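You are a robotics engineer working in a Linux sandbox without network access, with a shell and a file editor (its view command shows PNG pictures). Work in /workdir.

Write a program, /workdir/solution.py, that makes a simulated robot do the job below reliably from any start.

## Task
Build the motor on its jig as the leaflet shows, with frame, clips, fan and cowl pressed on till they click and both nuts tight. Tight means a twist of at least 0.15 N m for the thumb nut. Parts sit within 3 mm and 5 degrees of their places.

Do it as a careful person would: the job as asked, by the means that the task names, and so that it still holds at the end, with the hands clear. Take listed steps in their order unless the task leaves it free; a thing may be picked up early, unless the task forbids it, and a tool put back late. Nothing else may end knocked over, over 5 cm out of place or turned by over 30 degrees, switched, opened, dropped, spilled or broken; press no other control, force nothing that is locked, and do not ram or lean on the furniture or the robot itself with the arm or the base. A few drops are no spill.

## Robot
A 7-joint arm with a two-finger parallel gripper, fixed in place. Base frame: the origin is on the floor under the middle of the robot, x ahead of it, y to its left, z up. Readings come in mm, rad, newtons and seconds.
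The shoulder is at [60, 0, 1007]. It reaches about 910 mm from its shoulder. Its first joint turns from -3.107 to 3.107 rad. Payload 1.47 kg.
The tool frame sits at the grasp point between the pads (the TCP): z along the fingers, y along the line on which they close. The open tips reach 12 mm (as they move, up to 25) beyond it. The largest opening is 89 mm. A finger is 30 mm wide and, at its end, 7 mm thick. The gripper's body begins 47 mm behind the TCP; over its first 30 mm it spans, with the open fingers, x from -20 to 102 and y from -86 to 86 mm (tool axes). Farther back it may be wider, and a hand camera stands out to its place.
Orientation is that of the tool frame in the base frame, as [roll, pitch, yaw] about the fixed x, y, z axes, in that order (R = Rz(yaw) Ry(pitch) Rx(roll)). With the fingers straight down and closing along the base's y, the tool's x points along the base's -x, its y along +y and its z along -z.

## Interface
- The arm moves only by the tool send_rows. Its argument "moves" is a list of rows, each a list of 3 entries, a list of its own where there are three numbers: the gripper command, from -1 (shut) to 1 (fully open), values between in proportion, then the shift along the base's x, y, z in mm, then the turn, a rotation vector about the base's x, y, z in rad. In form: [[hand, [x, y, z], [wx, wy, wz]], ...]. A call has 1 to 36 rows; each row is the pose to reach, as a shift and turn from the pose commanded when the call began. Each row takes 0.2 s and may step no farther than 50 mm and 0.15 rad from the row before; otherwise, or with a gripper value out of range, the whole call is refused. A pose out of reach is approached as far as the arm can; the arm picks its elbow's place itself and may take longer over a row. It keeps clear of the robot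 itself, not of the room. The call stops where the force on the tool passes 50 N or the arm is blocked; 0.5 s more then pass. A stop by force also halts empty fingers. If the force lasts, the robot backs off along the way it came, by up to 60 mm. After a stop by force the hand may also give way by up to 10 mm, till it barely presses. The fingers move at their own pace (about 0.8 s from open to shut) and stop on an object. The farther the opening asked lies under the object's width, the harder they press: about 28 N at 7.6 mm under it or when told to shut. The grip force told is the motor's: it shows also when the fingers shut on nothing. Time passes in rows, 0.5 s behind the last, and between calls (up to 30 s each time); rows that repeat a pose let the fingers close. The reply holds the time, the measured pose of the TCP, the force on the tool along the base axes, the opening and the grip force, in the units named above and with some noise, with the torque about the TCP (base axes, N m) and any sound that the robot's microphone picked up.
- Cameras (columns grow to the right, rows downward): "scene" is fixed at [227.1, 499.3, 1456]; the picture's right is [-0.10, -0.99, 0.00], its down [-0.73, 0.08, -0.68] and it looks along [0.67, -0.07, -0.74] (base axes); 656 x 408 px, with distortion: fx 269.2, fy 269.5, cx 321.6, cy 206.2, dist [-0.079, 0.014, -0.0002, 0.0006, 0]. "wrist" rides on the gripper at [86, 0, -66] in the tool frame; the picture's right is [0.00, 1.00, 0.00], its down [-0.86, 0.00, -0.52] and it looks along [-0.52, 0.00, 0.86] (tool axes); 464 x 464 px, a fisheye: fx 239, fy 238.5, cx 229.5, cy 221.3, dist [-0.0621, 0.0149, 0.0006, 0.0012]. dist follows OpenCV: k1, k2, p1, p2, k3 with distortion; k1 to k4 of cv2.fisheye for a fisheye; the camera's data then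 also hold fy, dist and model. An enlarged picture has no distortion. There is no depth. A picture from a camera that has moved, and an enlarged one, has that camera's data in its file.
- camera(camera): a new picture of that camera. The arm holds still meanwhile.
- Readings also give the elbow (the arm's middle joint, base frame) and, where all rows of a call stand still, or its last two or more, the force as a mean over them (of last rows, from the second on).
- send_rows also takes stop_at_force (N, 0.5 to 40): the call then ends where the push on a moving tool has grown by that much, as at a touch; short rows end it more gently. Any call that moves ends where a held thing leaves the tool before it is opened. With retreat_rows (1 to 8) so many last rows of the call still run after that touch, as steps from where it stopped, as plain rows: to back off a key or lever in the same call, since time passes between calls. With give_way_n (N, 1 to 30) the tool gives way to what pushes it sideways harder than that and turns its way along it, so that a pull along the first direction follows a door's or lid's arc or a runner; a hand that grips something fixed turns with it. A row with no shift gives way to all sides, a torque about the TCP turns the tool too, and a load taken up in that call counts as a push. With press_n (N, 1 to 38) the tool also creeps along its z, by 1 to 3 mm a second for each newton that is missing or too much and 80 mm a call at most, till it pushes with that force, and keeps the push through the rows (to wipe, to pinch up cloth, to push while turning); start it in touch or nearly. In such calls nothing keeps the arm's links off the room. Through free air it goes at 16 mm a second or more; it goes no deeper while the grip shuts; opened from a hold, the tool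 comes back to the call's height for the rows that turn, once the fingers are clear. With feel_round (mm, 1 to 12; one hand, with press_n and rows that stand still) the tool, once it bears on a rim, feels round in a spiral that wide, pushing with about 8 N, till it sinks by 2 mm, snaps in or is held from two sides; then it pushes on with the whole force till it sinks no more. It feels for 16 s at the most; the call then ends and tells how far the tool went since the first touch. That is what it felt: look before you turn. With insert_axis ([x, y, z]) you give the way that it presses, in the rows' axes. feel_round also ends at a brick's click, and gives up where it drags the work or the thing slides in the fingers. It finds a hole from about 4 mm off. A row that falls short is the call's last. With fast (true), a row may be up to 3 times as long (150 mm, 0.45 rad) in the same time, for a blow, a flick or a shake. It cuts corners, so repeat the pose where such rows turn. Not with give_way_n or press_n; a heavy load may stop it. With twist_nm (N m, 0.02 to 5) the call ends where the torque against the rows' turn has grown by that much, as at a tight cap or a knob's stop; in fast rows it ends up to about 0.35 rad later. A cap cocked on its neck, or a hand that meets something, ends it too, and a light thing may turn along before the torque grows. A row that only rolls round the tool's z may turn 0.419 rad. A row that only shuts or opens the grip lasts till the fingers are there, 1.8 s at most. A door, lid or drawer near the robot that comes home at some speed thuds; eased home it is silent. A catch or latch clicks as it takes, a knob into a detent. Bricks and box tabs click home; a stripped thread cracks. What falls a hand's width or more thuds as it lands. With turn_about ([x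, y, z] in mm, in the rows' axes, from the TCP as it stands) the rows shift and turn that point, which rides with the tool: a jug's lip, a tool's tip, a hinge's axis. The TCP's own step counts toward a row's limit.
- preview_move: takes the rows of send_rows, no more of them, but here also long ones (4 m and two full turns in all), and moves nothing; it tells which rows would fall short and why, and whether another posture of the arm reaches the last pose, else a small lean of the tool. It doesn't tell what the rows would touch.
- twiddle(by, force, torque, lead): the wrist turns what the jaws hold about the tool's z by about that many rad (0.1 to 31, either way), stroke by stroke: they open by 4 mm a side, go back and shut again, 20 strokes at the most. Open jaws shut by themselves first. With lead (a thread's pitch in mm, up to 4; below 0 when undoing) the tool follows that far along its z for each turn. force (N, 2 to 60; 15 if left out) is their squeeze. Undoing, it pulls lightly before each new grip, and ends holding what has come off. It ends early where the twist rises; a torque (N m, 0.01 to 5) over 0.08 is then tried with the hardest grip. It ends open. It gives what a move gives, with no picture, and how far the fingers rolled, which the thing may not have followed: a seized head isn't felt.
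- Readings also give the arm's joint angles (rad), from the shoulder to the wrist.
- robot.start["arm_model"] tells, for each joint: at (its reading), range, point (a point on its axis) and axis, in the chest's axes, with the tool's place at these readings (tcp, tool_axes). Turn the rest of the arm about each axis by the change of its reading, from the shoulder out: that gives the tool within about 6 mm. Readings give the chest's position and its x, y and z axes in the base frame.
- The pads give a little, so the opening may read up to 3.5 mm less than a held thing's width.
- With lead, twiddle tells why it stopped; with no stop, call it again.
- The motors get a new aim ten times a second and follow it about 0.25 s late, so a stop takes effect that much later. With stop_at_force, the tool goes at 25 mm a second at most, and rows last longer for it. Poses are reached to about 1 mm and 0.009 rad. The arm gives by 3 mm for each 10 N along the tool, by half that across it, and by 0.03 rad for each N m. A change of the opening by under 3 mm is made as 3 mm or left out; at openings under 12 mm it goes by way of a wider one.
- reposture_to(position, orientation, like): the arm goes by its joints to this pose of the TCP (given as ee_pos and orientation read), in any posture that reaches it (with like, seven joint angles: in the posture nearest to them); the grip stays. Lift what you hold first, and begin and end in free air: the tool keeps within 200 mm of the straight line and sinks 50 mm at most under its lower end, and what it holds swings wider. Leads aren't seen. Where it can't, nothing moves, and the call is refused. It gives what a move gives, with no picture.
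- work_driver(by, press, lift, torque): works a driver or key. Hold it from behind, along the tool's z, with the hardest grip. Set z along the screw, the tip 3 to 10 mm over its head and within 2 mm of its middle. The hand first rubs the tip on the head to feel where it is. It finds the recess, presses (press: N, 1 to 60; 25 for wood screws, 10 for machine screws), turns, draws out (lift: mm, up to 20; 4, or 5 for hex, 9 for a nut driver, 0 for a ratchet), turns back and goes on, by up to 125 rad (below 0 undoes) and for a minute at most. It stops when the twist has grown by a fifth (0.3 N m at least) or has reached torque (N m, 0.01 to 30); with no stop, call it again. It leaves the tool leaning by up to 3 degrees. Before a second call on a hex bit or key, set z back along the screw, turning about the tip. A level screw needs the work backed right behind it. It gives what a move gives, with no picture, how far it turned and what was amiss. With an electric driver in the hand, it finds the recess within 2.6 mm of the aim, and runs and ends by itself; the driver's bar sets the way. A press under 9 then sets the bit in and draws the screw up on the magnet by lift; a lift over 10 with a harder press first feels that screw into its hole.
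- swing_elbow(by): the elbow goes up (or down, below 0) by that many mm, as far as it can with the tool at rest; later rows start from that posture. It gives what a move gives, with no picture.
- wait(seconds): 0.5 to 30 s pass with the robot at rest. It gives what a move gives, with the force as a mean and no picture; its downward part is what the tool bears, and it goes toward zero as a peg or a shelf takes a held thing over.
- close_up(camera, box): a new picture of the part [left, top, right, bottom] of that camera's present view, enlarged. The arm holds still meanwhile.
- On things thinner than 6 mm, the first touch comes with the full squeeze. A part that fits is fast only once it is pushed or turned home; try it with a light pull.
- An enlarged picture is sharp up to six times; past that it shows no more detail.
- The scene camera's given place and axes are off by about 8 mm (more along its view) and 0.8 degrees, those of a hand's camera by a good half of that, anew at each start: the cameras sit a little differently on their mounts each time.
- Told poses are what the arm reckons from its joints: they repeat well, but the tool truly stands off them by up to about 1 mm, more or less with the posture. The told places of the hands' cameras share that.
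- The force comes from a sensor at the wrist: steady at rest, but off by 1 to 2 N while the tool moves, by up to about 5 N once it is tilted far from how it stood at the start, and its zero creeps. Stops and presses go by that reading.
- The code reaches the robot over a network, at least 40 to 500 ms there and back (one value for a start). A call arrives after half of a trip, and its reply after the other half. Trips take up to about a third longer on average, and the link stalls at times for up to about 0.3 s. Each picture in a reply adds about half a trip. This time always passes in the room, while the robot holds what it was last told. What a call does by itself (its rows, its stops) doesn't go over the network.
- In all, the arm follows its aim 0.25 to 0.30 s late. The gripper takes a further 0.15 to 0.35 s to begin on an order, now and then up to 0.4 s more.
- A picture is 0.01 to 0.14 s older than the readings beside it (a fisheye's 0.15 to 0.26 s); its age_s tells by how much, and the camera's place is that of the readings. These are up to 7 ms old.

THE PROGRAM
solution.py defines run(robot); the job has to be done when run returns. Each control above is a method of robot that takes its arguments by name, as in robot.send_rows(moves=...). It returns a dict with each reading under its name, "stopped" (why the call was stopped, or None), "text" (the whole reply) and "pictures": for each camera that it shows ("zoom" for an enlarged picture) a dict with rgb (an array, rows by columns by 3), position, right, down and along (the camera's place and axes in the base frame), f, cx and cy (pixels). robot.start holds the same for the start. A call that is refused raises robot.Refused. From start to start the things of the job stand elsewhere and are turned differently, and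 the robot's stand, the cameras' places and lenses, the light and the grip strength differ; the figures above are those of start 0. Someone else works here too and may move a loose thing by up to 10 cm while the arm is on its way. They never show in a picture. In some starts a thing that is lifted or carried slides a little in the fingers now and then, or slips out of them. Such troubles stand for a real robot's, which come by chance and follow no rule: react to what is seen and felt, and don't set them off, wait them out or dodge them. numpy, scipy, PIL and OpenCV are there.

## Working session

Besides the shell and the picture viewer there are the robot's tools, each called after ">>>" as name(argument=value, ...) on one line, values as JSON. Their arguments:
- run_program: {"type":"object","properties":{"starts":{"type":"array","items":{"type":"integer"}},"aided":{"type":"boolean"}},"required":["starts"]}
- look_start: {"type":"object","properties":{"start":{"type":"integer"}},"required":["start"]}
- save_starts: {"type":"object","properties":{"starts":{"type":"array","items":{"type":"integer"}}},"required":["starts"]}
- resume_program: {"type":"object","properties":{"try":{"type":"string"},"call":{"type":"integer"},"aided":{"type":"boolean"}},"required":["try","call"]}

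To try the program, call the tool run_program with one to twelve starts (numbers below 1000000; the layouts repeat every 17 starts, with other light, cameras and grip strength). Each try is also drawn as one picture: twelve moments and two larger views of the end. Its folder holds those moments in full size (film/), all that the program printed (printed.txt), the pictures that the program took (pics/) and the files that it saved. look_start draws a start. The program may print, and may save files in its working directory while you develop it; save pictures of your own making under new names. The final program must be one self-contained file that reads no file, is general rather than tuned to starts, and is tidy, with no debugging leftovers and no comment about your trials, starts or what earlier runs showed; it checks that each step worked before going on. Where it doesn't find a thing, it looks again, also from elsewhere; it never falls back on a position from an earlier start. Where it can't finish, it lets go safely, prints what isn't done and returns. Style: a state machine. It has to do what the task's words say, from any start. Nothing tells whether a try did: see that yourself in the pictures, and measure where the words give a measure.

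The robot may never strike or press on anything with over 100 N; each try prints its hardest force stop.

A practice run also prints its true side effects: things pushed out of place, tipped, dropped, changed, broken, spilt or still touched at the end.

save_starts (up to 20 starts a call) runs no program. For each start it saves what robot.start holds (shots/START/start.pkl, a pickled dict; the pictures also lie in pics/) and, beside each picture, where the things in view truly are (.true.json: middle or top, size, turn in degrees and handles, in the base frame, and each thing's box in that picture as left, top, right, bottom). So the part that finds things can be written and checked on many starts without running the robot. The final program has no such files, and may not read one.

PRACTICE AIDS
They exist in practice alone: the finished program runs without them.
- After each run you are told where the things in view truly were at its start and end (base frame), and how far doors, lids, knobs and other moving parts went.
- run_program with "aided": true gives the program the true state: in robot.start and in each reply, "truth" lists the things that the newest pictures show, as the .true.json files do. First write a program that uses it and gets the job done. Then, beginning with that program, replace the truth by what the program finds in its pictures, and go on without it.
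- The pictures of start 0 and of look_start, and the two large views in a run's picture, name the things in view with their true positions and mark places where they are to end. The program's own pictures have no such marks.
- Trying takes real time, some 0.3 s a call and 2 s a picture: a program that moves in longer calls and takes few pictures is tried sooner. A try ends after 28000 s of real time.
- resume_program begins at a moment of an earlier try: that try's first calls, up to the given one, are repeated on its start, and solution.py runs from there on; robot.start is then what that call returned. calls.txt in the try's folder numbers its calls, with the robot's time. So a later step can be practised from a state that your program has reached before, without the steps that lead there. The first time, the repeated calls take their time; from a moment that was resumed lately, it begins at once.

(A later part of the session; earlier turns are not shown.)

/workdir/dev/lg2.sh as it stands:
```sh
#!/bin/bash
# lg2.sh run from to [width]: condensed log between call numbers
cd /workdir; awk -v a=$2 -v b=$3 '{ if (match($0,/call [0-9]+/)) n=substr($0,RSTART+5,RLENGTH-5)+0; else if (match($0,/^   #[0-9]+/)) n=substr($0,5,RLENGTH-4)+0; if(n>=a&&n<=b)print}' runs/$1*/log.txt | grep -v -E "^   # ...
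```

```bash
cd /workdir; dev/lg2.sh 029_start34 204 232 200; grep -n -E "50 N|force on" runs/029_start34/log.txt | cut -c1-250; echo;  dev/lg2.sh 029_start37 640 656 170;  dev/lg2.sh 029_start37 140 160 170; echo;  dev/lg2.sh 029_start38 205 222 170
```

```text
 #204 16 {'stop': 6} t422 p[-325.3 49.6 93.4] F[0.3 0.4 0.4] w31.9
== 5 armature bring call 206 real 351
!! TEST DROP at row 1 of 33
!! SETBACK bring the armature was lost or held up on the way
 slip [0. 0. 0.] [-0. -0. -0.]
 #208 2 t429 p[-314.5 40.2 139.9] F[-1.4 5. -0.6] w15.1 stops so far: 1, the hardest at 53 N stopped in row 1: the force on the tool passed its limit at 53 N (the readings are from after the stop)
 fit 0209_8_armature s0.25 n338 J[-323.92 41.82 20.35] yaw87.3 up[ 4.1 -0.93]
 fit 0209_9_armature s0.56 n468 J[-325.09 35.24 -28.94] yaw87.8 up[3.7 7.22]
== 5 armature bring call 209 real 355
 #210 34 t437 p[-59.9 0.5 296.6] F[0.3 0.4 0.1] w0.0 stops so far: 1, the hardest at 53 N
 fit 0211_0_armature s0.07 n425 J[-43.04 -4.49 128.33] yaw-0.7 up[0.06 1.67]
 fit 0211_1_armature s0.08 n444 J[-53.59 -5.69 125.74] yaw-0.9 up[4.6 1.94]
!! SETBACK bring the armature does not show in the fingers
 slip [0. 0. 0.] [ 0. 0. -0.]
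 #212 2 t439 p[-59.9 0.5 296.6] F[0.2 0.5 0.1] w0.0 stops so far: 1, the hardest at 53 N
 #213 2 t440 p[-59.9 0.5 296.6] F[0.3 0.4 0.2] w8.1 stops so far: 1, the hardest at 53 N
== 5 armature search call 213 real 361
 #214 17 t445 p[-118.6 -56.3 269.3] F[0.2 0.4 0.2] w88.8 stops so far: 1, the hardest at 53 N
 #216 8 t448 p[-118.5 63.9 269.1] F[0.2 0.3 0.1] w88.8 stops so far: 1, the hardest at 53 N
 #218 11 t451 p[-120.5 -175.9 268.9] F[0.2 0.4 0.2] w88.8 stops so far: 1, the hardest at 53 N
 #220 11 t454 p[101.9 -52.6 268.7] F[0.3 0.4 0.1] w88.8 stops so far: 1, the hardest at 53 N
 #222 8 t456 p[ 94.1 45.7 260.2] F[0.1 0.4 0.3] w88.8 stops so far: 1, the hardest at 53 N
 #224 10 t459 p[ 99.1 -170.9 269.2] F[0.3 0.4 0.1] w88.8 stops so far: 1, the hardest at 53 N
 #226 16 t463 p[-337.7 -55.4 269.1] F[0.3 0.3 0.3] w88.8 stops so far: 1, the hardest at 53 N
 #228 8 t465 p[-310.2 28.9 189.6] F[0.3 0.2 0.1] w88.8 stops so far: 1, the hardest at 53 N
 #230 8 t468 p[-418.2 8. 189.1] F[0.4 0.2 0.2] w88.8 stops so far: 1, the hardest at 53 N
 identify at [-315.18 55.36 -34.16] 16s [0.73, 0.73, 0.73, 0.72, 0.71, 0.71, 0.69, 0.69] tilt 0 bottom 7.4
 fit 0231_3_armature s0.69 n552 J[-324.75 49.29 -26.57] yaw45.0 up[ 0.09 -0.47]
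 grasp at [399.21 520.79 867.81] wrist 3 tilt 0 room 57 cost 14 span 20.0
 #232 9 t479 p[-324.6 48.8 158.6] F[0.1 0.4 0.3] w31.6 stops so far: 1, the hardest at 53 N
 fit 0233_4_armature s0.78 n468 J[-324.67 49.24 -26.26] yaw105.0 up[ 0.09 -0.25]
287:   #208 2  t429 p[-314.5   40.2  139.9] F[-1.4  5.  -0.6] w15.1 stops so far: 1, the hardest at 53 N stopped in row 1: the force on the tool passed its limit at 53 N (the readings are from after the stop); the commanded pose is now the measured o

 #642 10 {'stop': 6} t1852 p[246.8 -13.6 -9.8] F[-0.1 -0.2 -0.3] w70.0
== 18 cowl bring call 644 real 1405
 fit 0646_2_cowl s0.19 n578 J[-44.25 0.49 140.1 ] yaw0.3 up[-0.27 -0.22]
 fit 0646_3_cowl s0.31 n578 J[-41.3 0.57 135.6 ] yaw0.3 up[ 1.65 -0.86]
!! SETBACK bring the cowl does not show in the fingers
 slip [0. 0. 0.] [ 0. -0. -0.]
 fit 0648_4_cowl s0.19 n579 J[-44.26 0.56 139.72] yaw0.3 up[-0.82 -0.08]
 fit 0648_5_cowl s0.74 n580 J[-44.92 0.65 133.2 ] yaw0.3 up[0.89 0.05]
== 18 cowl bring call 648 real 1414
 fit 0650_6_cowl s0.78 n579 J[-44.81 -0.07 139.84] yaw0.2 up[0.19 0.02]
 fit 0651_7_fanendsh s0.80 n135 J[ 0.8 0.69 95.93] yaw-0.7 up[-0.12 0.03]
 slip [-0.03 0.04 -0.07] [ 0.03 0.01 -0. ]
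== 18 cowl insert call 651 real 1417
 #654 7 {'stop': 5} t1878 p[ 1. 1. 140.8] F[ 0.1 -0.1 0.3] w57.6 stopped in row 7:
 #655 12 {'stop': 15} t1882 p[ 1.1 1.3 140.6] F[-5.4 -2.6 12.9] w57.6
== 3 magnet count_in call 140 real 281
 grasp at [395.17 366.14 770.49] wrist -116 tilt 31 room 21 cost 51 span 40.1 TURN to 0 slant 60 drop 0.0
 fit 0142_1_magnet s0.49 n151 J[-244.45 -50.99 -9.07] yaw-115.8 up[ 51.58 -24.94]
 fit 0145_2_magnet s0.49 n152 J[-244.79 -50.63 -9.38] yaw-115.9 up[ 51.56 -24.98]
 #147 10 {'stop': 6} t370 p[-219.1 -63.6 -3.1] F[ 0.1 -0.6 -0.1] w52.0
== 4 magnet set_down call 149 real 298
 fit 0151_3_magnet s0.26 n131 J[-256.28 -88.29 -22.44] yaw-56.7 up[ 0.92 -2.23]
 fit 0151_4_magnet s0.44 n130 J[-256.76 -88.35 -21.21] yaw-57.7 up[-0.69 -0.93]
!! SETBACK set_down the magnet does not show in the fingers
 #154 reposture_to t393 p[-255.2 -131.1 326. ] F[ 0.2 -0.2 -0.6] w40.0
 fit 0155_5_magnet s0.31 n131 J[-254.51 -152.81 306.9 ] yaw4.6 up[-4.03 49.71]
 fit 0155_6_magnet s0.35 n127 J[-251.97 -155.71 313.67] yaw8.9 up[-8.61 53.22]
== 4 magnet set_down call 155 real 315
 fit 0158_7_magnet s0.34 n131 J[-362.51 -102.67 -22.57] yaw82.0 up[ 0.34 -1.21]
 fit 0158_8_magnet s0.79 n129 J[-363.42 -102.62 -25.33] yaw82.1 up[-0.27 -2.53]
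 #160 5 {'stop': 4} t414 p[-354.9 -100.6 -3.2] F[ 0.4 -1.1 2.4] w39.6

 identify at [-317.22 -59.61 -33.61] 13s [0.83, 0.81, 0.75, 0.71, 0.71, 0.7, 0.64, 0.62] tilt 90 bottom 1.2
 fit 0208_6_magnet s0.48 n187 J[-300.62 -80.95 -8.31] yaw29.8 up[-28.47 49.72]
 grasp at [326.72 438.37 765.57] wrist 106 tilt 17 room 18 cost 76 span 54.0 TURN to 90 slant 70 drop 0.0
 fit 0210_7_magnet s0.62 n216 J[-329.86 -35.47 -9.22] yaw-150.1 up[ 28.52 -49.69]
 #214 8 {'stop': 6} t446 p[-320.4 -61.3 -6.8] F[-0.4 -0.3 -0.4] w65.6
== 4 magnet set_down call 216 real 389
 #217 29 t457 p[-349.3 -92.3 18.7] F[-0.1 -0.2 -0.3] w0.0 stopped in row 9: the held thing left the tool
!! SETBACK set_down the magnet was lost or held up on the way
== 4 magnet search call 219 real 404
```

```bash
cd /workdir; wc -l src/*; cat dev/cfg.json; cat dev/build.sh; cat src/a_geom.py src/b_shapes.py
```

```text
  102 src/a_geom.py
  370 src/b_shapes.py
  412 src/c_vision.py
  185 src/d_hand.py
  150 src/e_steps.py
  678 src/f_job.py
 1897 total
{"until":99,"slips":5,"nudges":2}
#!/bin/bash
cd /workdir
cat src/[a-z]_*.py > dev/main.py
if [ -n "$1" ]; then cat dev/main.py dev/$1 > solution.py; else cp dev/main.py solution.py; fi
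python3 -m py_compile solution.py
"""Builds the leaflet's small motor on its jig.

The hand camera is calibrated on the jig, the bench is searched for the parts, and a state machine
takes each part through find, pick, carry, fit and check. Parts are located by fitting their edges
to close-ups. Lengths are in mm and angles in rad; poses are 4 x 4 matrices in the base frame.
"""
from dataclasses import dataclass, replace
from functools import cached_property
from itertools import product

import cv2
import numpy as np
from scipy.ndimage import maximum_filter1d, minimum_filter1d
from scipy.optimize import least_squares
from scipy.spatial import cKDTree
from scipy.spatial.transform import Rotation

PI = np.pi
DEG = PI / 180


class Trouble(Exception):
    """Something did not go as it should; the message says what."""


# ------------------------------------------------------------------------------------------ poses

def pose(position=(0, 0, 0), yaw=0.0, lean=(0, 0, 0)):
    """The pose at a position, turned by the rotation vector lean and then by yaw about the vertical."""
    out = np.eye(4)
    out[:3, :3] = (Rotation.from_rotvec([0, 0, yaw]) * Rotation.from_rotvec(lean)).as_matrix()
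    out[:3, 3] = position
    return out


def shift(x=0.0, y=0.0, z=0.0):
    return pose((x, y, z))


def inverse(frame):
    return np.linalg.inv(frame)


def carry(frame, points):
    """Points of a frame, in the frame that it is given in."""
    return np.asarray(points, float) @ frame[:3, :3].T + frame[:3, 3]


def turn_of(matrix):
    return Rotation.from_matrix(matrix[:3, :3]).as_rotvec()


def yaw_of(frame):
    return np.arctan2(frame[1, 0], frame[0, 0])


def tilt_of(frame):
    return np.arccos(np.clip(frame[2, 2], -1, 1))


def wrap(angle, period=2 * PI):
    return (angle + period / 2) % period - period / 2


def heading(angle):
    return np.array([np.cos(angle), np.sin(angle), 0.0])


def gap(first, second):
    """The level distance between two poses."""
    return np.linalg.norm(first[:2, 3] - second[:2, 3])


def alike(first, second):
    """Whether two poses of the tool put the pads in much the same place."""
    change = inverse(first) @ second
    return np.linalg.norm(change[:3, 3]) < 12 and min(abs(change[1, 1]), change[2, 2]) > np.cos(20 * DEG)


def thinned(points, cell):
    """One of the points from each cube of that size, the highest."""
    points = points[np.argsort(-points[:, 2])]
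    return points[np.unique(points // cell, axis=0, return_index=True)[1]]


def upright(frame):
    return pose(frame[:3, 3], yaw_of(frame))


def leaning(x=0.0, y=0.0, z=0.0):
    """A turn by so many degrees about the z axis, then about the y axis and then about the x axis."""
    return pose(lean=Rotation.from_euler("zyx", (z, y, x), degrees=True).as_rotvec())


FINGERS_DOWN = np.diag([1.0, -1.0, -1.0, 1.0])


def tool_pose(position, yaw, tilt=0.0):
    """The tool with its camera's side towards yaw; with tilt the fingers point that way as well."""
    return pose(position, yaw, (0, -tilt, 0)) @ FINGERS_DOWN


# ----------------------------------------------------------------------------------------- shapes
# An outline is a function that gives the signed distance from it, below zero inside.

def disc(radius, x0=0.0, y0=0.0):
    return lambda x, y: np.hypot(x - x0, y - y0) - radius


def box(length, width, x0=0.0, y0=0.0):
    return lambda x, y: np.maximum(abs(x - x0) - length / 2, abs(y - y0) - width / 2)


def wedge(half_angle):
    """A sector about the y axis."""
    return lambda x, y: abs(x) * np.cos(half_angle) - y * np.sin(half_angle)


def mirrored(outline):
    return lambda x, y: outline(abs(x), abs(y))


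def joined(*outlines):
    return lambda x, y: np.min([outline(x, y) for outline in outlines], axis=0)


def common(*outlines):
    return lambda x, y: np.max([outline(x, y) for outline in outlines], axis=0)


def without(outline, *holes):
    return lambda x, y: np.maximum(outline(x, y), -joined(*holes)(x, y))


def ring(outer, inner):
    return without(disc(outer), disc(inner))


STUD = 43.0                     # from the motor's axis to each stud
FLANK = np.arcsin(18 / STUD)    # slant of a flange's flat sides


def flange(x, y):
    """The lozenge of the end shields and the brush plate."""
    x, y = abs(x), abs(y)
    along = x * np.cos(FLANK) - y * np.sin(FLANK)
    flat = x * np.sin(FLANK) + y * np.cos(FLANK) - 29
    end = np.where(along > STUD * np.cos(FLANK), np.hypot(x - STUD, y) - 11, flat)
    return np.where(along < 0, np.hypot(x, y) - 29, end)


def normals(outline, points, step=0.01):
    x, y = points.T
    slope = np.c_[outline(x + step, y) - outline(x - step, y), outline(x, y + step) - outline(x, y - step)]
    return slope / np.maximum(np.linalg.norm(slope, axis=1, keepdims=True), 1e-9)


class Prism:
    """An outline drawn out from foot to top. From above, its top rim, its sides and its base may show as clean edges."""

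    def __init__(self, outline, foot, top, rim=True, sides=False, base=False):
        self.outline, self.foot, self.top, self.shows_sides = outline, foot, top, sides
        self.levels = [top] * rim + [foot] * base

    @cached_property
    def loops(self):
        """Points along the outline, with their normals."""
        grid = np.arange(-80, 80, 0.2)
        inside = (self.outline(*np.meshgrid(grid, grid)) < 0).astype(np.uint8)
        loops = []
        for contour in cv2.findContours(inside, cv2.RETR_LIST, cv2.CHAIN_APPROX_NONE)[0]:
            points = grid[contour[:, 0]]
            for _ in range(2):
                points = points - normals(self.outline, points) * self.outline(*points.T)[:, None]
            loops.append((points, normals(self.outline, points)))
        return loops

    def rim(self, levels):
        """Points and directions along its level edges, away from corners."""
        edges = [np.zeros((0, 6))]
        for height in levels:
            for points, normal in self.loops:
                smooth = (np.roll(normal, 5, 0) * np.roll(normal, -5, 0)).sum(1) > 0.6
                keep = np.flatnonzero(smooth)[::int(np.clip(len(points) / 60, 3, 12))]
                level = np.zeros(len(keep))
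                edges.append(np.c_[points[keep], level + height, -normal[keep, 1], normal[keep, 0], level])
        return np.vstack(edges)

    def silhouette(self, eye):
        """Points and directions along the upright edges that bound it as seen from eye."""
        edges = [np.zeros((0, 6))]
        heights = np.arange(self.foot + 1.2, self.top - 1, np.clip((self.top - self.foot) / 20, 0.7, 1.5))
        for points, normal in self.loops:
            facing = (normal * (points - eye[:2])).sum(1) < 0
            for index in np.flatnonzero(facing != np.roll(facing, 1)):
                edges.append(np.array([[*points[index], z, 0, 0, 1] for z in heights]).reshape(-1, 6))
        return np.vstack(edges)

    def skin(self, spacing):
        """Points all over its sides and its ends."""
        around = np.vstack([points[::round(spacing / 0.25)] for points, _ in self.loops])
        x, y = (axis.ravel() for axis in np.meshgrid(*[np.arange(-80, 80, spacing)] * 2))
        heights = np.linspace(self.foot, self.top, int((self.top - self.foot) / spacing) + 2)
        return np.vstack([np.c_[x, y, 0 * x + z][self.outline(x, y) < 0] for z in (self.foot, self.top)]
                         + [np.c_[around, np.full(len(around), z)] for z in heights])


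class Shape:
    """A thing's prisms. The one with index face is its most telling top face, and paint is that face's colour.

    It looks the same after a turn by period (0 for a round thing), and upside down as well if it is reversible.
    Fallen over, it lies in one of the rests, which are given as for leaning().
    """

    def __init__(self, name, prisms, paint=None, period=0.0, face=0, reversible=False, rests=()):
        self.name, self.prisms, self.paint, self.period = name, prisms, paint, period
        self.face = prisms[face]
        self.height = max(prism.top for prism in prisms)
        self.flips = [pose()] + [shift(z=self.height) @ leaning(y=180)] * reversible
        self.rests = [pose()] + [leaning(*rest) for rest in rests]

    @cached_property
    def rims(self):
        return np.vstack([prism.rim(prism.levels) for prism in self.prisms])

    @cached_property
    def all_rims(self):
        """Its level edges, save those that another prism covers or nearly repeats."""
        rims = []
        for prism, up in product(self.prisms, (1, -1)):
            rim = prism.rim([prism.top if up > 0 else prism.foot])
            inward = np.c_[-rim[:, 4], rim[:, 3], np.full(len(rim), up)]
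            keep = ~self.holds(rim[:, :3] + 0.6 * inward)
            for other, edges in rims:
                if len(edges) and abs(edges[0, 2] - rim[0, 2]) < 1.5:
                    keep &= abs(other.outline(rim[:, 0], rim[:, 1])) > 1.5
            rims.append((prism, rim[keep]))
        return np.vstack([edges for _, edges in rims])

    @cached_property
    def cloud(self):
        return np.vstack([prism.skin(3.0) for prism in self.prisms])

    @cached_property
    def skin(self):
        return np.vstack([prism.skin(1.0) for prism in self.prisms])

    @cached_property
    def radius(self):
        return np.linalg.norm(self.cloud[:, :2], axis=1).max()

    @cached_property
    def centre(self):
        """About its centre of mass."""
        return self.skin.mean(0)

    @cached_property
    def size(self):
        """How far it reaches from its centre."""
        return np.linalg.norm(self.cloud - self.centre, axis=1).max()

    @cached_property
    def middle(self):
        spots = self.spots(-np.inf, 0)
        return (spots.min(0) + spots.max(0)) / 2

    def holds(self, points, margin=0.0):
        """Which of the points (in its own frame) lie inside it, grown by the margin."""
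        inside = np.zeros(points.shape[:-1], bool)
        for prism in self.prisms:
            level = (points[..., 2] > prism.foot - margin) & (points[..., 2] < prism.top + margin)
            inside[level] |= prism.outline(points[level][:, 0], points[level][:, 1]) < margin
        return inside

    def hides(self, points, eye):
        """Which of the points it hides from the eye, all in its own frame."""
        rays = eye - points
        start = 0.8 / np.linalg.norm(rays, axis=1)
        leave = (np.linalg.norm(points[:, :2], axis=1) + self.radius) / (np.linalg.norm(rays[:, :2], axis=1) + 1e-9)
        hidden = np.zeros(len(points), bool)
        for prism in self.prisms:
            ends = (np.array([[prism.foot + 0.15], [prism.top - 0.15]]) - points[:, 2]) / (rays[:, 2] + 1e-9)
            low, high = np.maximum(ends.min(0), start), np.minimum(ends.max(0), np.minimum(leave, 1.0))
            open_to = np.flatnonzero((high > low) & ~hidden)
            shares = low[open_to] + np.linspace(0, 1, 20)[:, None] ** 2 * (high - low)[open_to]
            x, y = (points[open_to, :2] + shares[..., None] * rays[open_to, :2]).transpose(2, 0, 1)
            hidden[open_to] = (prism.outline(x, y) < -0.15).any(0)
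        return hidden

    def edges(self, eye, complete):
        """Its clean edges as seen from above, or all its edges."""
        sides = [prism.silhouette(eye) for prism in self.prisms if complete or prism.shows_sides]
        return np.vstack([self.all_rims if complete else self.rims] + sides)

    def spots(self, low, high):
        """Points on the plane of its face whose distance from the face's outline lies between low and high."""
        grid = np.linspace(-1, 1, 48) * (self.radius + max(high, 0))
        x, y = (axis.ravel() for axis in np.meshgrid(grid, grid))
        distance = self.face.outline(x, y)
        keep = (distance > low) & (distance < high)
        return np.c_[x[keep], y[keep], np.full(keep.sum(), self.face.top)]


@dataclass
class Paint:
    """A colour: the logarithms of red and of blue over green, and the range of brightness beside the bench's."""
    red: float
    blue: float
    spread: float
    darkest: float = 0.0
    lightest: float = 9.0


METAL = Paint(0.0, -0.01, 0.08, darkest=0.85)
PLASTIC = Paint(0.0, -0.01, 0.09)
BLACK = Paint(0.02, 0.01, 0.09, lightest=0.85)
BLUE = Paint(-0.31, 0.34, 0.17)
ORANGE = Paint(0.54, -0.52, 0.17)
COPPER = Paint(0.38, -0.28, 0.2)
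BRASS = Paint(0.23, -0.7, 0.18)
BROWN = Paint(0.33, -0.17, 0.11)
RED = Paint(0.55, -0.07, 0.2)

STUD_HOLES = mirrored(disc(3.5, STUD))
ALL_ROUND = [(45, 0), (90, 0), (135, 0), (180, 0)]
LUGS = joined(disc(29), mirrored(disc(10, STUD)), box(2 * STUD, 16))

JIG = Shape("jig", [
    Prism(box(155.4, 103.6), -34, -25.05),
    Prism(joined(ring(25.9, 9), mirrored(disc(7.8, STUD))), -25.05, -1.05),
    Prism(mirrored(disc(3, 33.7, 21.2)), -25, 10, rim=False)], BLACK, PI)
DRIVE_SHIELD = Shape("drive end shield", [
    Prism(without(flange, disc(6.5)), 0, 7.5, rim=False),
    Prism(without(flange, disc(13.2)), 7.5, 9.8, rim=False),
    Prism(flange, 9.7, 9.8),
    Prism(ring(24.1, 14.15), 9.8, 13.9),
    Prism(mirrored(disc(3, STUD)), 9.8, 24, rim=False)], METAL, PI, face=2, rests=[(180, 0)])
FAN_SHIELD = Shape("fan end shield", [
    Prism(without(flange, disc(6.5), STUD_HOLES), 0, 11.9),
    Prism(ring(25.7, 23.6), 11.9, 15.7)], METAL, PI, rests=[(180, 0)])
BEARING = Shape("bearing", [
    Prism(ring(10.7, 7.41), 7.9, 8),
    Prism(ring(13, 5.2), 0, 7.9, rim=False, sides=True)], RED, reversible=True,
    rests=[(90, 0), (45, 0), (-45, 0)])
FRAME = Shape("frame", [
    Prism(without(LUGS, disc(24.95)), 52, 59.6),
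    Prism(ring(29, 25), 0, 52, rim=False, sides=True),
    Prism(mirrored(without(disc(10, STUD), disc(3.35, STUD))), 0, 7.8),
    Prism(mirrored(disc(3, STUD)), 59.6, 110, rim=False, sides=True)], BLUE, PI,
    rests=[(90, 0, roll) for roll in range(-24, 25, 12)])
MAGNET = Shape("magnet", [
    Prism(common(ring(24.05, 18.65), wedge(53.8 * DEG)), 0, 54, base=True),
    Prism(common(ring(24.45, 18.3), wedge(55.5 * DEG)), 1, 53, rim=False, sides=True)], BLACK, 2 * PI,
    reversible=True, rests=[(90, 0), (-90, 0)])
ARMATURE = Shape("armature", [
    Prism(disc(17.3), 47.5, 81.2, sides=True, base=True),
    Prism(disc(15), 81.2, 81.3),
    Prism(disc(13), 81.3, 88, rim=False),
    Prism(disc(10), 88, 109.4, sides=True),
    Prism(disc(7), 109.4, 115.5),
    Prism(disc(5), 115.5, 129.1, sides=True),
    Prism(disc(4), 129.1, 144.7, sides=True),
    Prism(disc(2.8), 144.7, 146),
    Prism(disc(5), 0, 47.5, rim=False)], COPPER, face=1, rests=[(76, 0), (90, 0), (101, 0)])
BRUSH_PLATE = Shape("brush plate", [
    Prism(without(flange, disc(11.9), STUD_HOLES), 0, 6),
    Prism(mirrored(without(box(14, 14.6, 0, 20.3), box(10.8, 16, 0, 18))), 6, 11, rim=False)], BROWN, PI,
    rests=[(180, 0)])
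BRUSH = Shape("brush", [Prism(box(9.8, 14.5), 0, 13.5, sides=True, base=True)], BLACK, PI,
              reversible=True, rests=[(90, 0), (0, 90)])
CLIP = Shape("clip", [
    Prism(box(19.1, 12.85), 14.6, 16.9, base=True),
    Prism(mirrored(box(2.1, 12.85, 8.5)), 0, 14.6, rim=False, sides=True, base=True)], ORANGE, PI,
    rests=[(90, 0), (0, 90), (180, 0)])
SLEEVE = Shape("sleeve", [Prism(ring(7.47, 4.24), 0, 20)], METAL, reversible=True, rests=[(90, 0)])
NUT = Shape("thumb nut", [
    Prism(ring(10.75, 3.33), 14, 15),
    Prism(ring(11.4, 3.33), 4.8, 14, rim=False),
    Prism(ring(7.3, 4.0), 0, 4.8, rim=False)], BRASS, rests=ALL_ROUND)
FAN = Shape("fan", [
    Prism(ring(22.46, 20.89), 0, 13.9),
    Prism(ring(8, 4.13), 0, 14.9),
    Prism(ring(22.4, 4.2), 0, 13.4, rim=False)], PLASTIC, face=2, rests=ALL_ROUND)
COWL = Shape("cowl", [
    Prism(ring(28.8, 26.2), 0, 24),
    Prism(joined(disc(6.35), ring(12.03, 10.15), ring(17.57, 15.55), ring(23.07, 21.03)), 22, 24),
    Prism(disc(28.7), 22.1, 23.9, rim=False)], BLACK, face=2, rests=ALL_ROUND)


def holder(length, width, radius, height):
    """A bolted plate with a post on it."""
    bolts = mirrored(disc(6, length / 2 - 11, width / 2 - 11))
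    return Shape("holder", [Prism(box(length, width), 0, 8), Prism(bolts, 8, 12), Prism(disc(radius), 8, height)])


HOLDERS = {BEARING: holder(84, 84, 9, 27), BRUSH_PLATE: holder(140, 84, 17, 24), ARMATURE: holder(72, 72, 17, 45)}
STORED = {BEARING: 18.0, BRUSH_PLATE: 18.0, ARMATURE: 8.0}      # how high their holders keep these over the bench


def tip_reach(width):
    """How far the finger tips stand beyond the TCP at an opening; the fingers swing on 55 mm links."""
    return np.sqrt(55 ** 2 - (width / 2 - 9) ** 2) - 29.8


def hand_blocks(width):
    """One side of the hand as blocks in the tool's frame, a little oversize: their least and greatest x, y and z."""
    tip, inner = tip_reach(width), width / 2
    return np.array([
        [(-15.5, inner - 0.8, tip - 12), (15.5, inner + 8.2, tip + 0.5)],
        [(-16, inner - 0.8, tip - 30), (16, inner + 14.2, tip - 12)],
        [(-18, inner - 1, tip - 48), (18, inner + 30, tip - 30)],
        [(-21, inner - 1, -47), (21, inner + 45, tip - 48)],
        [(-22, -86, -150), (22, 86, -45)],
        [(0, -35, -150), (104, 35, -45)],
        [(-56, -55, -300), (60, 55, -82)]])


def fingers(width):
    """The fingers and the palm as a shape in the tool's frame."""
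    shape = Shape("fingers", [Prism(mirrored(box(*(high - low)[:2], *(high + low)[:2] / 2)), low[2], high[2])
                              for low, high in hand_blocks(width)[:5]])
    shape.radius = 90.0
    return shape


def clearance(tool, width, points):
    """How near the hand comes to the points on its way along its fingers to a pose."""
    local = carry(inverse(tool), points)
    local[:, 1] = abs(local[:, 1])
    return min(np.c_[low[:2] - local[:, :2], local - high].max(1).min(initial=np.inf) for low, high in hand_blocks(width))


def underside(tool, width):
    """The height of the hand's lowest corner."""
    up = tool[2, :3].copy()
    up[1] = -abs(up[1])
    return tool[2, 3] + (hand_blocks(width) * up).min(1).sum(1).min()


@dataclass(eq=False)
class Thing:
    """A shape somewhere, and how well the pictures bear that out (0 to 1). A stray may lie any way up."""
    shape: Shape
    pose: np.ndarray
    score: float = 1.0
    stray: bool = False

    @property
    def middle(self):
        """The middle of its face, or a stray's centre."""
        return carry(self.pose, self.shape.centre if self.stray else self.shape.middle)

    @property
    def cloud(self):
        return carry(self.pose, self.shape.cloud)

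    @property
    def bottom(self):
        return self.cloud[:, 2].min()

    @property
    def bounds(self):
        """Points that a picture of it should take in."""
        rims = self.shape.rims[:, :3]
        return self.cloud if self.stray else carry(self.pose, np.vstack([rims, rims * [1, 1, 0]]))

    def holds(self, points, margin=0.0):
        return self.shape.holds(carry(inverse(self.pose), points), margin)

    def moved(self, frame, score=1.0):
        return replace(self, pose=frame, score=score)
```

```bash
cd /workdir; cat src/c_vision.py
```

```text
# ----------------------------------------------------------------------------------------- vision

class View:
    """A picture of the hand camera, with the camera's pose corrected by the calibration."""

    def __init__(self, picture, tool, width):
        self.picture, self.tool, self.width = picture, tool, width
        self.image = cv2.GaussianBlur(picture["rgb"].astype(np.float32), (0, 0), 0.7)
        axes = np.array([picture["right"], picture["down"], picture["along"]]).T
        self.told = pose(picture["position"], lean=turn_of(axes))
        self.camera, self.edge_maps = self.told, {}

    def correct(self, mount, bias):
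        self.camera = shift(*-bias) @ self.told @ mount
        return self

    @property
    def eye(self):
        return self.camera[:3, 3]

    def project(self, points):
        return lens(self.picture, (points - self.eye) @ self.camera[:3, :3])

    def inside(self, pixels, border=3):
        size = np.array(self.image.shape[1::-1])
        return ((pixels > border) & (pixels < size - 1 - border)).all(-1)

    def sample(self, pixels):
        """The colours at a table of pixels."""
        grid = pixels.astype(np.float32)
        return cv2.remap(self.image, grid[..., 0], grid[..., 1], cv2.INTER_CUBIC, borderMode=cv2.BORDER_REPLICATE)

    def visible(self, points, screens):
        """Which points are in the picture and hidden neither by the fingers nor by the things in screens."""
        free = self.inside(self.project(points))
        for screen in [Thing(fingers(self.width), self.tool), *screens]:
            to_screen = inverse(screen.pose)
            free[free] = ~screen.shape.hides(carry(to_screen, points[free]), carry(to_screen, self.eye))
        return free

    def edges_of(self, thing, screens=()):
        """The thing's edge points, in its own frame, that should show."""
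        edges = thing.shape.edges(carry(inverse(thing.pose), self.eye), thing.stray)
        return edges[self.visible(carry(thing.pose, edges[:, :3]), [thing, *screens])]

    def edge_map(self, blur):
        blur = round(blur, 1)
        if blur not in self.edge_maps:
            self.edge_maps[blur] = edge_directions(self.image, blur, np.ones(self.image.shape[:2], bool))
        return self.edge_maps[blur]

    def scale(self, point):
        """Pixels per mm at a point."""
        return self.picture["f"] / ((point - self.eye) @ self.camera[:3, 2])

    def trace(self, frame, edges, reach):
        """Looks across each edge point for the picture's edge: its pixel, the direction across, and if one is there."""
        points = carry(frame, edges[:, :3])
        pixels = self.project(points)
        along = self.project(points + 0.1 * edges[:, 3:] @ frame[:3, :3].T) - pixels
        along /= np.maximum(np.linalg.norm(along, axis=1, keepdims=True), 1e-9)
        across = np.c_[along[:, 1], -along[:, 0]]
        steps = np.arange(-reach - 1, reach + 1.01, 0.5)
        line = pixels[:, None] + steps[:, None] * across[:, None]
        profile = np.mean([self.sample(line + side * along[:, None]) for side in (-2, -1, 0, 1, 2)], axis=0)
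        slope = np.linalg.norm(profile[:, 2:] - profile[:, :-2], axis=2)
        before, here, after, steps = slope[:, :-2], slope[:, 1:-1], slope[:, 2:], steps[2:-2]
        merit = ((here >= before) & (here >= after)) * np.sqrt(here) * np.exp(-0.5 * (steps / (0.8 * reach)) ** 2)
        pick = np.arange(len(edges)), merit.argmax(1)
        bend = np.minimum(before[pick] - 2 * here[pick] + after[pick], -1e-6)
        offset = steps[pick[1]] + np.clip(0.25 * (before[pick] - after[pick]) / bend, -0.5, 0.5)
        return pixels + offset[:, None] * across, across, (merit[pick] > 0) & (here[pick] > 2.5)

    def misfit(self, frame, edges, trace):
        """How many pixels each traced edge lies from where the frame puts it."""
        pixels, across, found = trace
        return ((self.project(carry(frame, edges[:, :3])) - pixels) * across).sum(1)[found]

    def tints(self, points, screens):
        """The tints at those of the points that show."""
        pixels = self.project(points)
        return tint_of(self.sample(pixels[None])[0])[self.visible(points, screens)]


def lens(picture, points):
    """The pixels of points given in the camera's own axes."""
    flat, depth = points[..., :2], points[..., 2:]
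    if picture.get("model") == "fisheye":
        radius = np.maximum(np.linalg.norm(flat, axis=-1, keepdims=True), 1e-9)
        angle = np.arctan2(radius, depth)
        flat = flat / radius * angle * np.polyval([*picture["dist"][::-1], 1], angle ** 2)
    else:
        flat = flat / np.maximum(depth, 1e-3)
    return flat * [picture["f"], picture.get("fy", picture["f"])] + [picture["cx"], picture["cy"]]


def edge_directions(image, blur, known):
    """The cosine and sine of twice the direction across the picture's edges, fading to zero where there is none."""
    logs = np.log(cv2.GaussianBlur(image, (0, 0), blur) + 25) * np.float32(max(blur, 1.0) / 32)
    dx, dy = cv2.Scharr(logs, -1, 1, 0), cv2.Scharr(logs, -1, 0, 1)
    xx, yy, xy = (dx * dx).sum(2), (dy * dy).sum(2), (dx * dy).sum(2)
    floor = 0.02 ** 2 + 4 * np.median((xx + yy)[known]) if known.any() else 1.0
    weight = (known / (xx + yy + floor)).astype(np.float32)
    return (xx - yy) * weight, 2 * xy * weight


def tint_of(colours):
    """The logarithms of red and of blue over green."""
    logs = np.log(np.maximum(colours, 0) + 2)
    return logs[..., ::2] - logs[..., 1:2]


def closeness(tints, tint, spread):
    return np.exp(-(((tints - tint) ** 2).sum(-1) / (1.3 * spread) ** 2) ** 2).astype(np.float32)


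@dataclass
class Palette:
    """The tints that the camera gives to the jig's neutral grey and to the bench."""
    grey: np.ndarray
    bench: np.ndarray

    def share(self, view, thing, screens):
        """How much of what shows of the thing has its colour."""
        tints, paint = view.tints(thing.cloud, [thing, *screens]), thing.shape.paint
        return closeness(tints - self.grey, [paint.red, paint.blue], paint.spread).sum() / max(len(tints), 1)


class Plan:
    """A picture redrawn on a square of a plane (the frame's x and y), as maps of edge directions and colours."""

    def __init__(self, view, frame, half, cell, palette=None):
        self.view, self.frame, self.cell, self.palette = view, frame, cell, palette
        self.count = int(half / cell)
        grid = np.arange(-self.count, self.count + 1) * cell
        x, y = np.meshgrid(grid, grid)
        pixels = view.project(carry(frame, np.stack([x, y, 0 * x], -1)))
        fineness = view.scale(frame[:3, 3]) * cell
        image = cv2.GaussianBlur(view.image, (0, 0), max(0.5 * fineness, 0.3))
        image = cv2.remap(image, *pixels.astype(np.float32).transpose(2, 0, 1), cv2.INTER_LINEAR,
                          borderMode=cv2.BORDER_REPLICATE)
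        self.known = view.inside(pixels)
        self.directions = edge_directions(image, 0.7, self.known)
        if palette:
            image = cv2.GaussianBlur(image, (0, 0), 0.7)
            self.tints, light = tint_of(image), image.mean(2)
            self.shade = np.log(light + 5)
            self.bench = closeness(self.tints, palette.bench, 0.08) * self.known
            around = [cv2.GaussianBlur(layer, (0, 0), 15 / cell) for layer in (light * self.bench, self.bench)]
            self.light = light * (around[1] + 1e-6) / (around[0] + 1e-6 * light + 1e-9)

    def painted(self, paint):
        """Where the plan has that colour, 0 to 1."""
        fit_light = np.clip(np.minimum(self.light - paint.darkest, paint.lightest - self.light) * 5 + 1, 0, 1)
        return closeness(self.tints - self.palette.grey, [paint.red, paint.blue], paint.spread) * fit_light * self.known

    def bare(self, points):
        """Whether the plan shows bare bench at each of the points."""
        cells = (carry(inverse(self.frame), points)[..., :2] / self.cell + self.count).astype(np.float32)
        return cv2.remap(self.bench, cells[..., 0], cells[..., 1], cv2.INTER_LINEAR) > 0.5

    def covered(self, things):
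        """Where the plan shows any of the things."""
        eye = carry(inverse(self.frame), self.view.eye)
        mask = np.zeros(self.known.shape, np.uint8)
        for thing in things:
            points = carry(inverse(self.frame), thing.cloud)
            spots = eye[:2] + (points[:, :2] - eye[:2]) * eye[2] / (eye[2] - points[:, 2:])
            cells = np.round(spots / self.cell).astype(int) + self.count
            column, row = cells[((cells >= 0) & (cells < len(mask))).all(1)].T
            mask[row, column] = 1
        return cv2.dilate(mask, np.ones([2 * round(3 / self.cell) + 1] * 2, np.uint8)) > 0

    def newcomers(self, earlier, gone, known, holders, shape):
        """Points on the plane where the shape may have come to lie since an earlier plan from the same place.

        The things in gone were in that one, and those in known are in this one. An emptied holder counts for little.
        """
        both = self.known & earlier.known
        shade = self.shade - earlier.shade
        change = np.maximum(np.linalg.norm(self.tints - earlier.tints, axis=2) / 0.1,
                            abs(shade - np.median(shade[both])) / 0.4)
        left = earlier.covered(gone)
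        new = ((change > 1) | left) & (self.bench < 0.5) & both & ~self.covered(known)
        new = cv2.morphologyEx(new.astype(np.float32), cv2.MORPH_OPEN, np.ones((2, 2)))
        emptied = left & self.covered(holders) & (closeness(self.tints, self.palette.grey, 0.12) > 0.5)
        weight = (0.4 + self.painted(shape.paint)) * np.where(emptied, 0.15, 1)
        heat = cv2.GaussianBlur(new * weight, (0, 0), 0.4 * shape.size / self.cell)
        rows, columns = np.indices(heat.shape)
        spots = []
        while heat.max() > 0.1 and len(spots) < 4:
            row, column = np.unravel_index(heat.argmax(), heat.shape)
            spots.append(carry(self.frame, ((column - self.count) * self.cell, (row - self.count) * self.cell, 0)))
            heat[np.hypot(rows - row, columns - column) * self.cell < 1.2 * shape.size] = 0
        return spots

    def search(self, shape, level, yaws, count=1, within=np.inf, on_bench=False):
        """The places where the shape matches best, with its foot at that level over the plane.

        Its rims have to show as edges. With a palette, its face must also have its colour, and the ground
        beside it must not (or must be bare bench).
        """
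        eye = carry(inverse(self.frame), self.view.eye)
        grow = eye[2] / (eye[2] - level - shape.face.top)
        rims = shape.rims[abs(shape.rims[:, 2] - shape.face.top) < 2.5]
        size = int((shape.radius + 6) * grow / self.cell) + 2
        x, y = np.meshgrid(*[np.arange(-size, size + 1) * self.cell / grow] * 2)
        if self.palette:
            paint = self.painted(shape.paint)
            ground = self.bench if on_bench else 1 - paint

        def mean_over(layer, kernel):
            return cv2.filter2D(layer.astype(np.float32), -1, kernel.astype(np.float32), borderType=cv2.BORDER_CONSTANT)

        best, best_yaw = np.full(self.known.shape, -1.0), np.zeros(self.known.shape)
        for yaw in yaws:
            turn = pose(yaw=yaw)[:2, :2]
            column, row = (np.round(rims[:, :2] @ turn.T * grow / self.cell).astype(int) + size).T
            double = 2 * (np.arctan2(rims[:, 4], rims[:, 3]) + yaw + PI / 2)
            match = 0
            for direction, weight in zip(self.directions, (np.cos(double), np.sin(double))):
                kernel = np.zeros(x.shape)
                np.add.at(kernel, (row, column), weight / len(rims))
                match = match + mean_over(direction, kernel)
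            if self.palette:
                distance = shape.face.outline(*(np.stack([x, y], -1) @ turn).transpose(2, 0, 1))
                face, beside = distance < -0.5, (distance > 2.5) & (distance < 6)
                colour = mean_over(paint, face / face.sum()) * mean_over(ground, beside / beside.sum())
                match = np.sqrt(np.maximum(match, 0) * np.maximum(colour, 0))
            best_yaw[match > best] = yaw
            best = np.maximum(best, match)
        rows, columns = np.indices(best.shape)
        best[np.hypot(rows - self.count, columns - self.count) * self.cell > within] = -1
        things = []
        for _ in range(count):
            row, column = np.unravel_index(best.argmax(), best.shape)
            spot = eye[:2] + ((np.array([column, row]) - self.count) * self.cell - eye[:2]) / grow
            things.append(Thing(shape, self.frame @ pose((*spot, level), best_yaw[row, column]), best[row, column]))
            best[np.hypot(rows - row, columns - column) * self.cell < max(8.0, 0.4 * shape.radius)] = -1
        return things


def yaws_of(shape, cell, span=None):
    """Turns to try for a shape on a map with such cells: all, or those within span of zero."""
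    if not shape.period:
        return [0.0]
    span = shape.period / 2 if span is None else min(span, shape.period / 2)
    count = int(np.ceil(span * shape.radius / (2.0 * cell)))
    return np.linspace(-span, span, 2 * count + 1)


def pivot_of(thing):
    return shift(*thing.middle)


def seek(view, thing, spans, screens=(), pivot=None, step=0.8):
    """The thing moved to where its edges match the view best, by at most spans along and about the pivot's axes."""
    pivot = pivot_of(thing) if pivot is None else pivot
    edges = view.edges_of(thing, screens)
    if len(edges) < 8:
        return thing.moved(thing.pose, 0.0)
    edges = edges[::len(edges) // 150 + 1]
    local = inverse(pivot) @ thing.pose
    points, along = carry(local, edges[:, :3]), edges[:, 3:] @ local[:3, :3].T
    scale = view.scale(pivot[:3, 3])
    step = max(step, 1 / scale)
    cosines, sines = view.edge_map(max(0.7, 0.55 * step * scale))
    levers = [1, 1, 1] + [np.linalg.norm(np.delete(points, axis, 1), axis=1).mean() for axis in range(3)]
    grids = [np.linspace(-span, span, 2 * int(np.ceil(span * lever / step)) + 1) for span, lever in zip(spans, levers)]
    shifts = np.array(list(product(*grids[:3])))
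    best = -1.0, thing.pose
    for lean in product(*grids[3:]):
        turned = pivot @ pose(lean=lean)
        places = carry(turned, points)
        run = view.project(places + 0.1 * along @ turned[:3, :3].T) - view.project(places)
        double = 2 * np.arctan2(run[:, 1], run[:, 0]) + PI
        pixels = view.project(places + (shifts @ pivot[:3, :3].T)[:, None])
        column, row = np.clip(pixels + 0.5, 0, np.array(cosines.shape[::-1]) - 1).astype(int).transpose(2, 0, 1)
        match = (cosines[row, column] * np.cos(double) + sines[row, column] * np.sin(double)).mean(1)
        match *= 1 - 0.1 * np.linalg.norm(np.c_[shifts, np.tile(lean, (len(shifts), 1))] / np.add(spans, 1e-9), axis=1)
        if match.max() > best[0]:
            best = match.max(), pivot @ pose(shifts[match.argmax()], lean=lean) @ local
    return thing.moved(best[1], float(best[0]))


def fit(views, thing, slack, screens=(), pivot=None, reach=1.2):
    """The thing moved onto its edges in the views. slack is the doubt about its pose along and about the pivot's axes.

    The score is the share of its edges that the pictures show in their places.
    """
    pivot = pivot_of(thing) if pivot is None else pivot
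    local, slack = inverse(pivot) @ thing.pose, np.array(slack, float)

    def moved(change):
        return pivot @ pose(change[:3] * slack[:3], lean=change[3:] * slack[3:]) @ local

    change = np.zeros(6)
    scale = views[0].scale(pivot[:3, 3])
    widest, blur = max(3.0, reach * scale), max(0.25, 0.08 * scale)
    for pixels in np.geomspace(widest, max(2.0, 0.4 * scale), 4):
        now = thing.moved(moved(change))
        edges = [view.edges_of(now, screens) for view in views]
        if min(map(len, edges)) < 8:
            return now.moved(now.pose, 0.0)
        traces = [view.trace(now.pose, points, pixels) for view, points in zip(views, edges)]

        def errors(guess):
            frame = moved(guess)
            misfits = np.concatenate([v.misfit(frame, e, t) for v, e, t in zip(views, edges, traces)])
            softened = np.sign(misfits) * np.sqrt(np.log1p((misfits / (pixels / 4)) ** 2)) * pixels / 4
            return np.r_[softened / blur * np.sqrt(15 / max(len(misfits), 15)), guess]

        change = least_squares(errors, change, method="lm", max_nfev=70, x_scale=1.0, ftol=1e-4).x
    result = moved(change)
    support = []
    for view, points in zip(views, edges):
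        tolerance = max(0.8, 0.2 * scale)
        near = abs(view.misfit(result, points, view.trace(result, points, max(3.0, 2 * tolerance))))
        support.append((near < tolerance).sum() / len(points))
    return thing.moved(result, float(np.mean(support)))


def locate(view, thing, doubt, screens=(), turn=6 * DEG):
    """A thing at a known height and lean as the view shows it, within doubt of where it is thought to be."""
    turns = thing.stray or thing.shape.period > 0
    near = seek(view, thing, (doubt, doubt, 0, 0, 0, turn * turns), screens)
    lean = 0.02 if thing.stray else 0.003
    return fit([view], near, (5, 5, 0.3, lean, lean, 0.2 * turns + 1e-5), screens)


def likely_poses(view, shape, spot, step):
    """The ways in which the shape may lie near a spot according to one view, the likeliest first."""
    doubt, guesses = 6 + 0.3 * shape.size, []
    for rest, level in [(rest, 0) for rest in shape.rests] + [(pose(), STORED.get(shape))] * (shape in STORED):
        period = shape.period if abs(rest[2, 2]) > 0.99 else PI * (1 + (len(shape.flips) == 1 or shape.period > PI))
        tries = []
        for yaw in np.arange(0, period or 1e-9, 7.5 * DEG):
            thing = Thing(shape, pose(yaw=yaw) @ rest, stray=True)
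            thing.pose = shift(*spot[:2] - thing.middle[:2], spot[2] + level - thing.bottom) @ thing.pose
            tries.append(seek(view, thing, (doubt, doubt, 0, 0, 0, 0), step=step))
        scores = np.array([thing.score for thing in tries])
        peaks = np.flatnonzero(scores >= maximum_filter1d(scores, 5, mode="wrap"))
        guesses += sorted((tries[index] for index in peaks), key=lambda thing: -thing.score)[:4]
    return sorted(guesses, key=lambda thing: -thing.score)


def identify(views, shape, spot, screens):
    """The shape as it lies on or a little over a spot, any way up, according to two views."""
    step, fits = np.clip(shape.size / 20, 0.9, 2.0), []
    for first, second in views, views[::-1]:
        for guess in likely_poses(first, shape, spot, step)[:9]:
            guess = seek(first, guess, (step, step, 0, 0, 0, 9 * DEG), step=step / 2)
            sight = first.eye - guess.middle
            pivot = pose(guess.middle, lean=np.cross((0, 0, 1), sight) / np.linalg.norm(sight))
            propped = seek(second, guess, (0, 0, 14, 20 * DEG, 20 * DEG, 0), pivot=pivot, step=step)
            propped = seek(first, propped, (step, step, 0, 0, 0, 3 * DEG), step=step / 2)
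            fits += [(1.0, fit(views, guess, (4, 4, 0.5, 0.02, 0.02, 0.2), screens, reach=2.2)),
                     (0.8, fit(views, propped, (4, 4, 4, 0.2, 0.2, 0.2), screens, reach=2.5))]

    def merit(entry):
        """How many edges a fit explains, weighed by how likely it is that the thing lies so."""
        weight, thing = entry
        thing.score = support(views, thing, screens)
        sunk = np.clip((spot[2] - 1.5 - thing.bottom) / 6, 0, 1)
        return weight * (1 - sunk) * (thing.score - 0.25) * sum(len(view.edges_of(thing, screens)) for view in views)

    return max(sorted(fits, key=lambda entry: -entry[0] * entry[1].score)[:12], key=merit)[1]


def support(views, thing, screens):
    """The thing's score in views that may disagree by a fraction of a millimetre."""
    return np.mean([fit([view], thing, (0.5, 0.5, 0.2, 0.01, 0.01, 0.01), screens).score for view in views])


def candidates(view, centre, half, palette, shapes):
    """Places where the view may show each of the shapes, within half of a point on the bench."""
    plans = {cell: Plan(view, pose(centre), half, cell, palette) for cell in (1.0, 2.0)}
    finds = []
    for shape in shapes:
        cell = 2.0 if shape.radius > 24 and shape.period else 1.0
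        level = STORED.get(shape, 0.0)
        things = plans[cell].search(shape, level, yaws_of(shape, 1.3 * cell), count=4, on_bench=shape not in STORED)
        finds += [(thing, view) for thing in things if thing.score > 0.25]
    return finds


def sort_out(finds, wanted, known):
    """The best of the finds: no more of a shape than wanted lists, and none in the place of another thing."""
    def clashes(thing, view, others):
        near = [other for other in others if gap(other.pose, thing.pose) < 160]
        return any(other.holds(thing.cloud, -0.5).mean() > 0.02 or not view.visible(thing.middle[None], [other])[0]
                   or np.linalg.norm((other.middle - thing.middle)[:2]) < 10 for other in near)

    chosen = []
    queue = [(thing.score, False, thing, view) for thing, view in finds]
    while queue:
        queue.sort(key=lambda entry: entry[0])
        merit, fitted, thing, view = queue.pop()
        if merit < 0.35:
            break
        if sum(t.shape is thing.shape for t in chosen) >= wanted.count(thing.shape):
            continue
        if clashes(thing, view, known + chosen):
            continue
        if fitted:
            chosen.append(thing.moved(upright(thing.pose), merit))
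        else:
            thing = locate(view, thing, 1 + 0.08 * thing.shape.height, turn=4 * DEG)
            queue.append((merit * np.sqrt(thing.score), True, thing, view))
    return chosen
```

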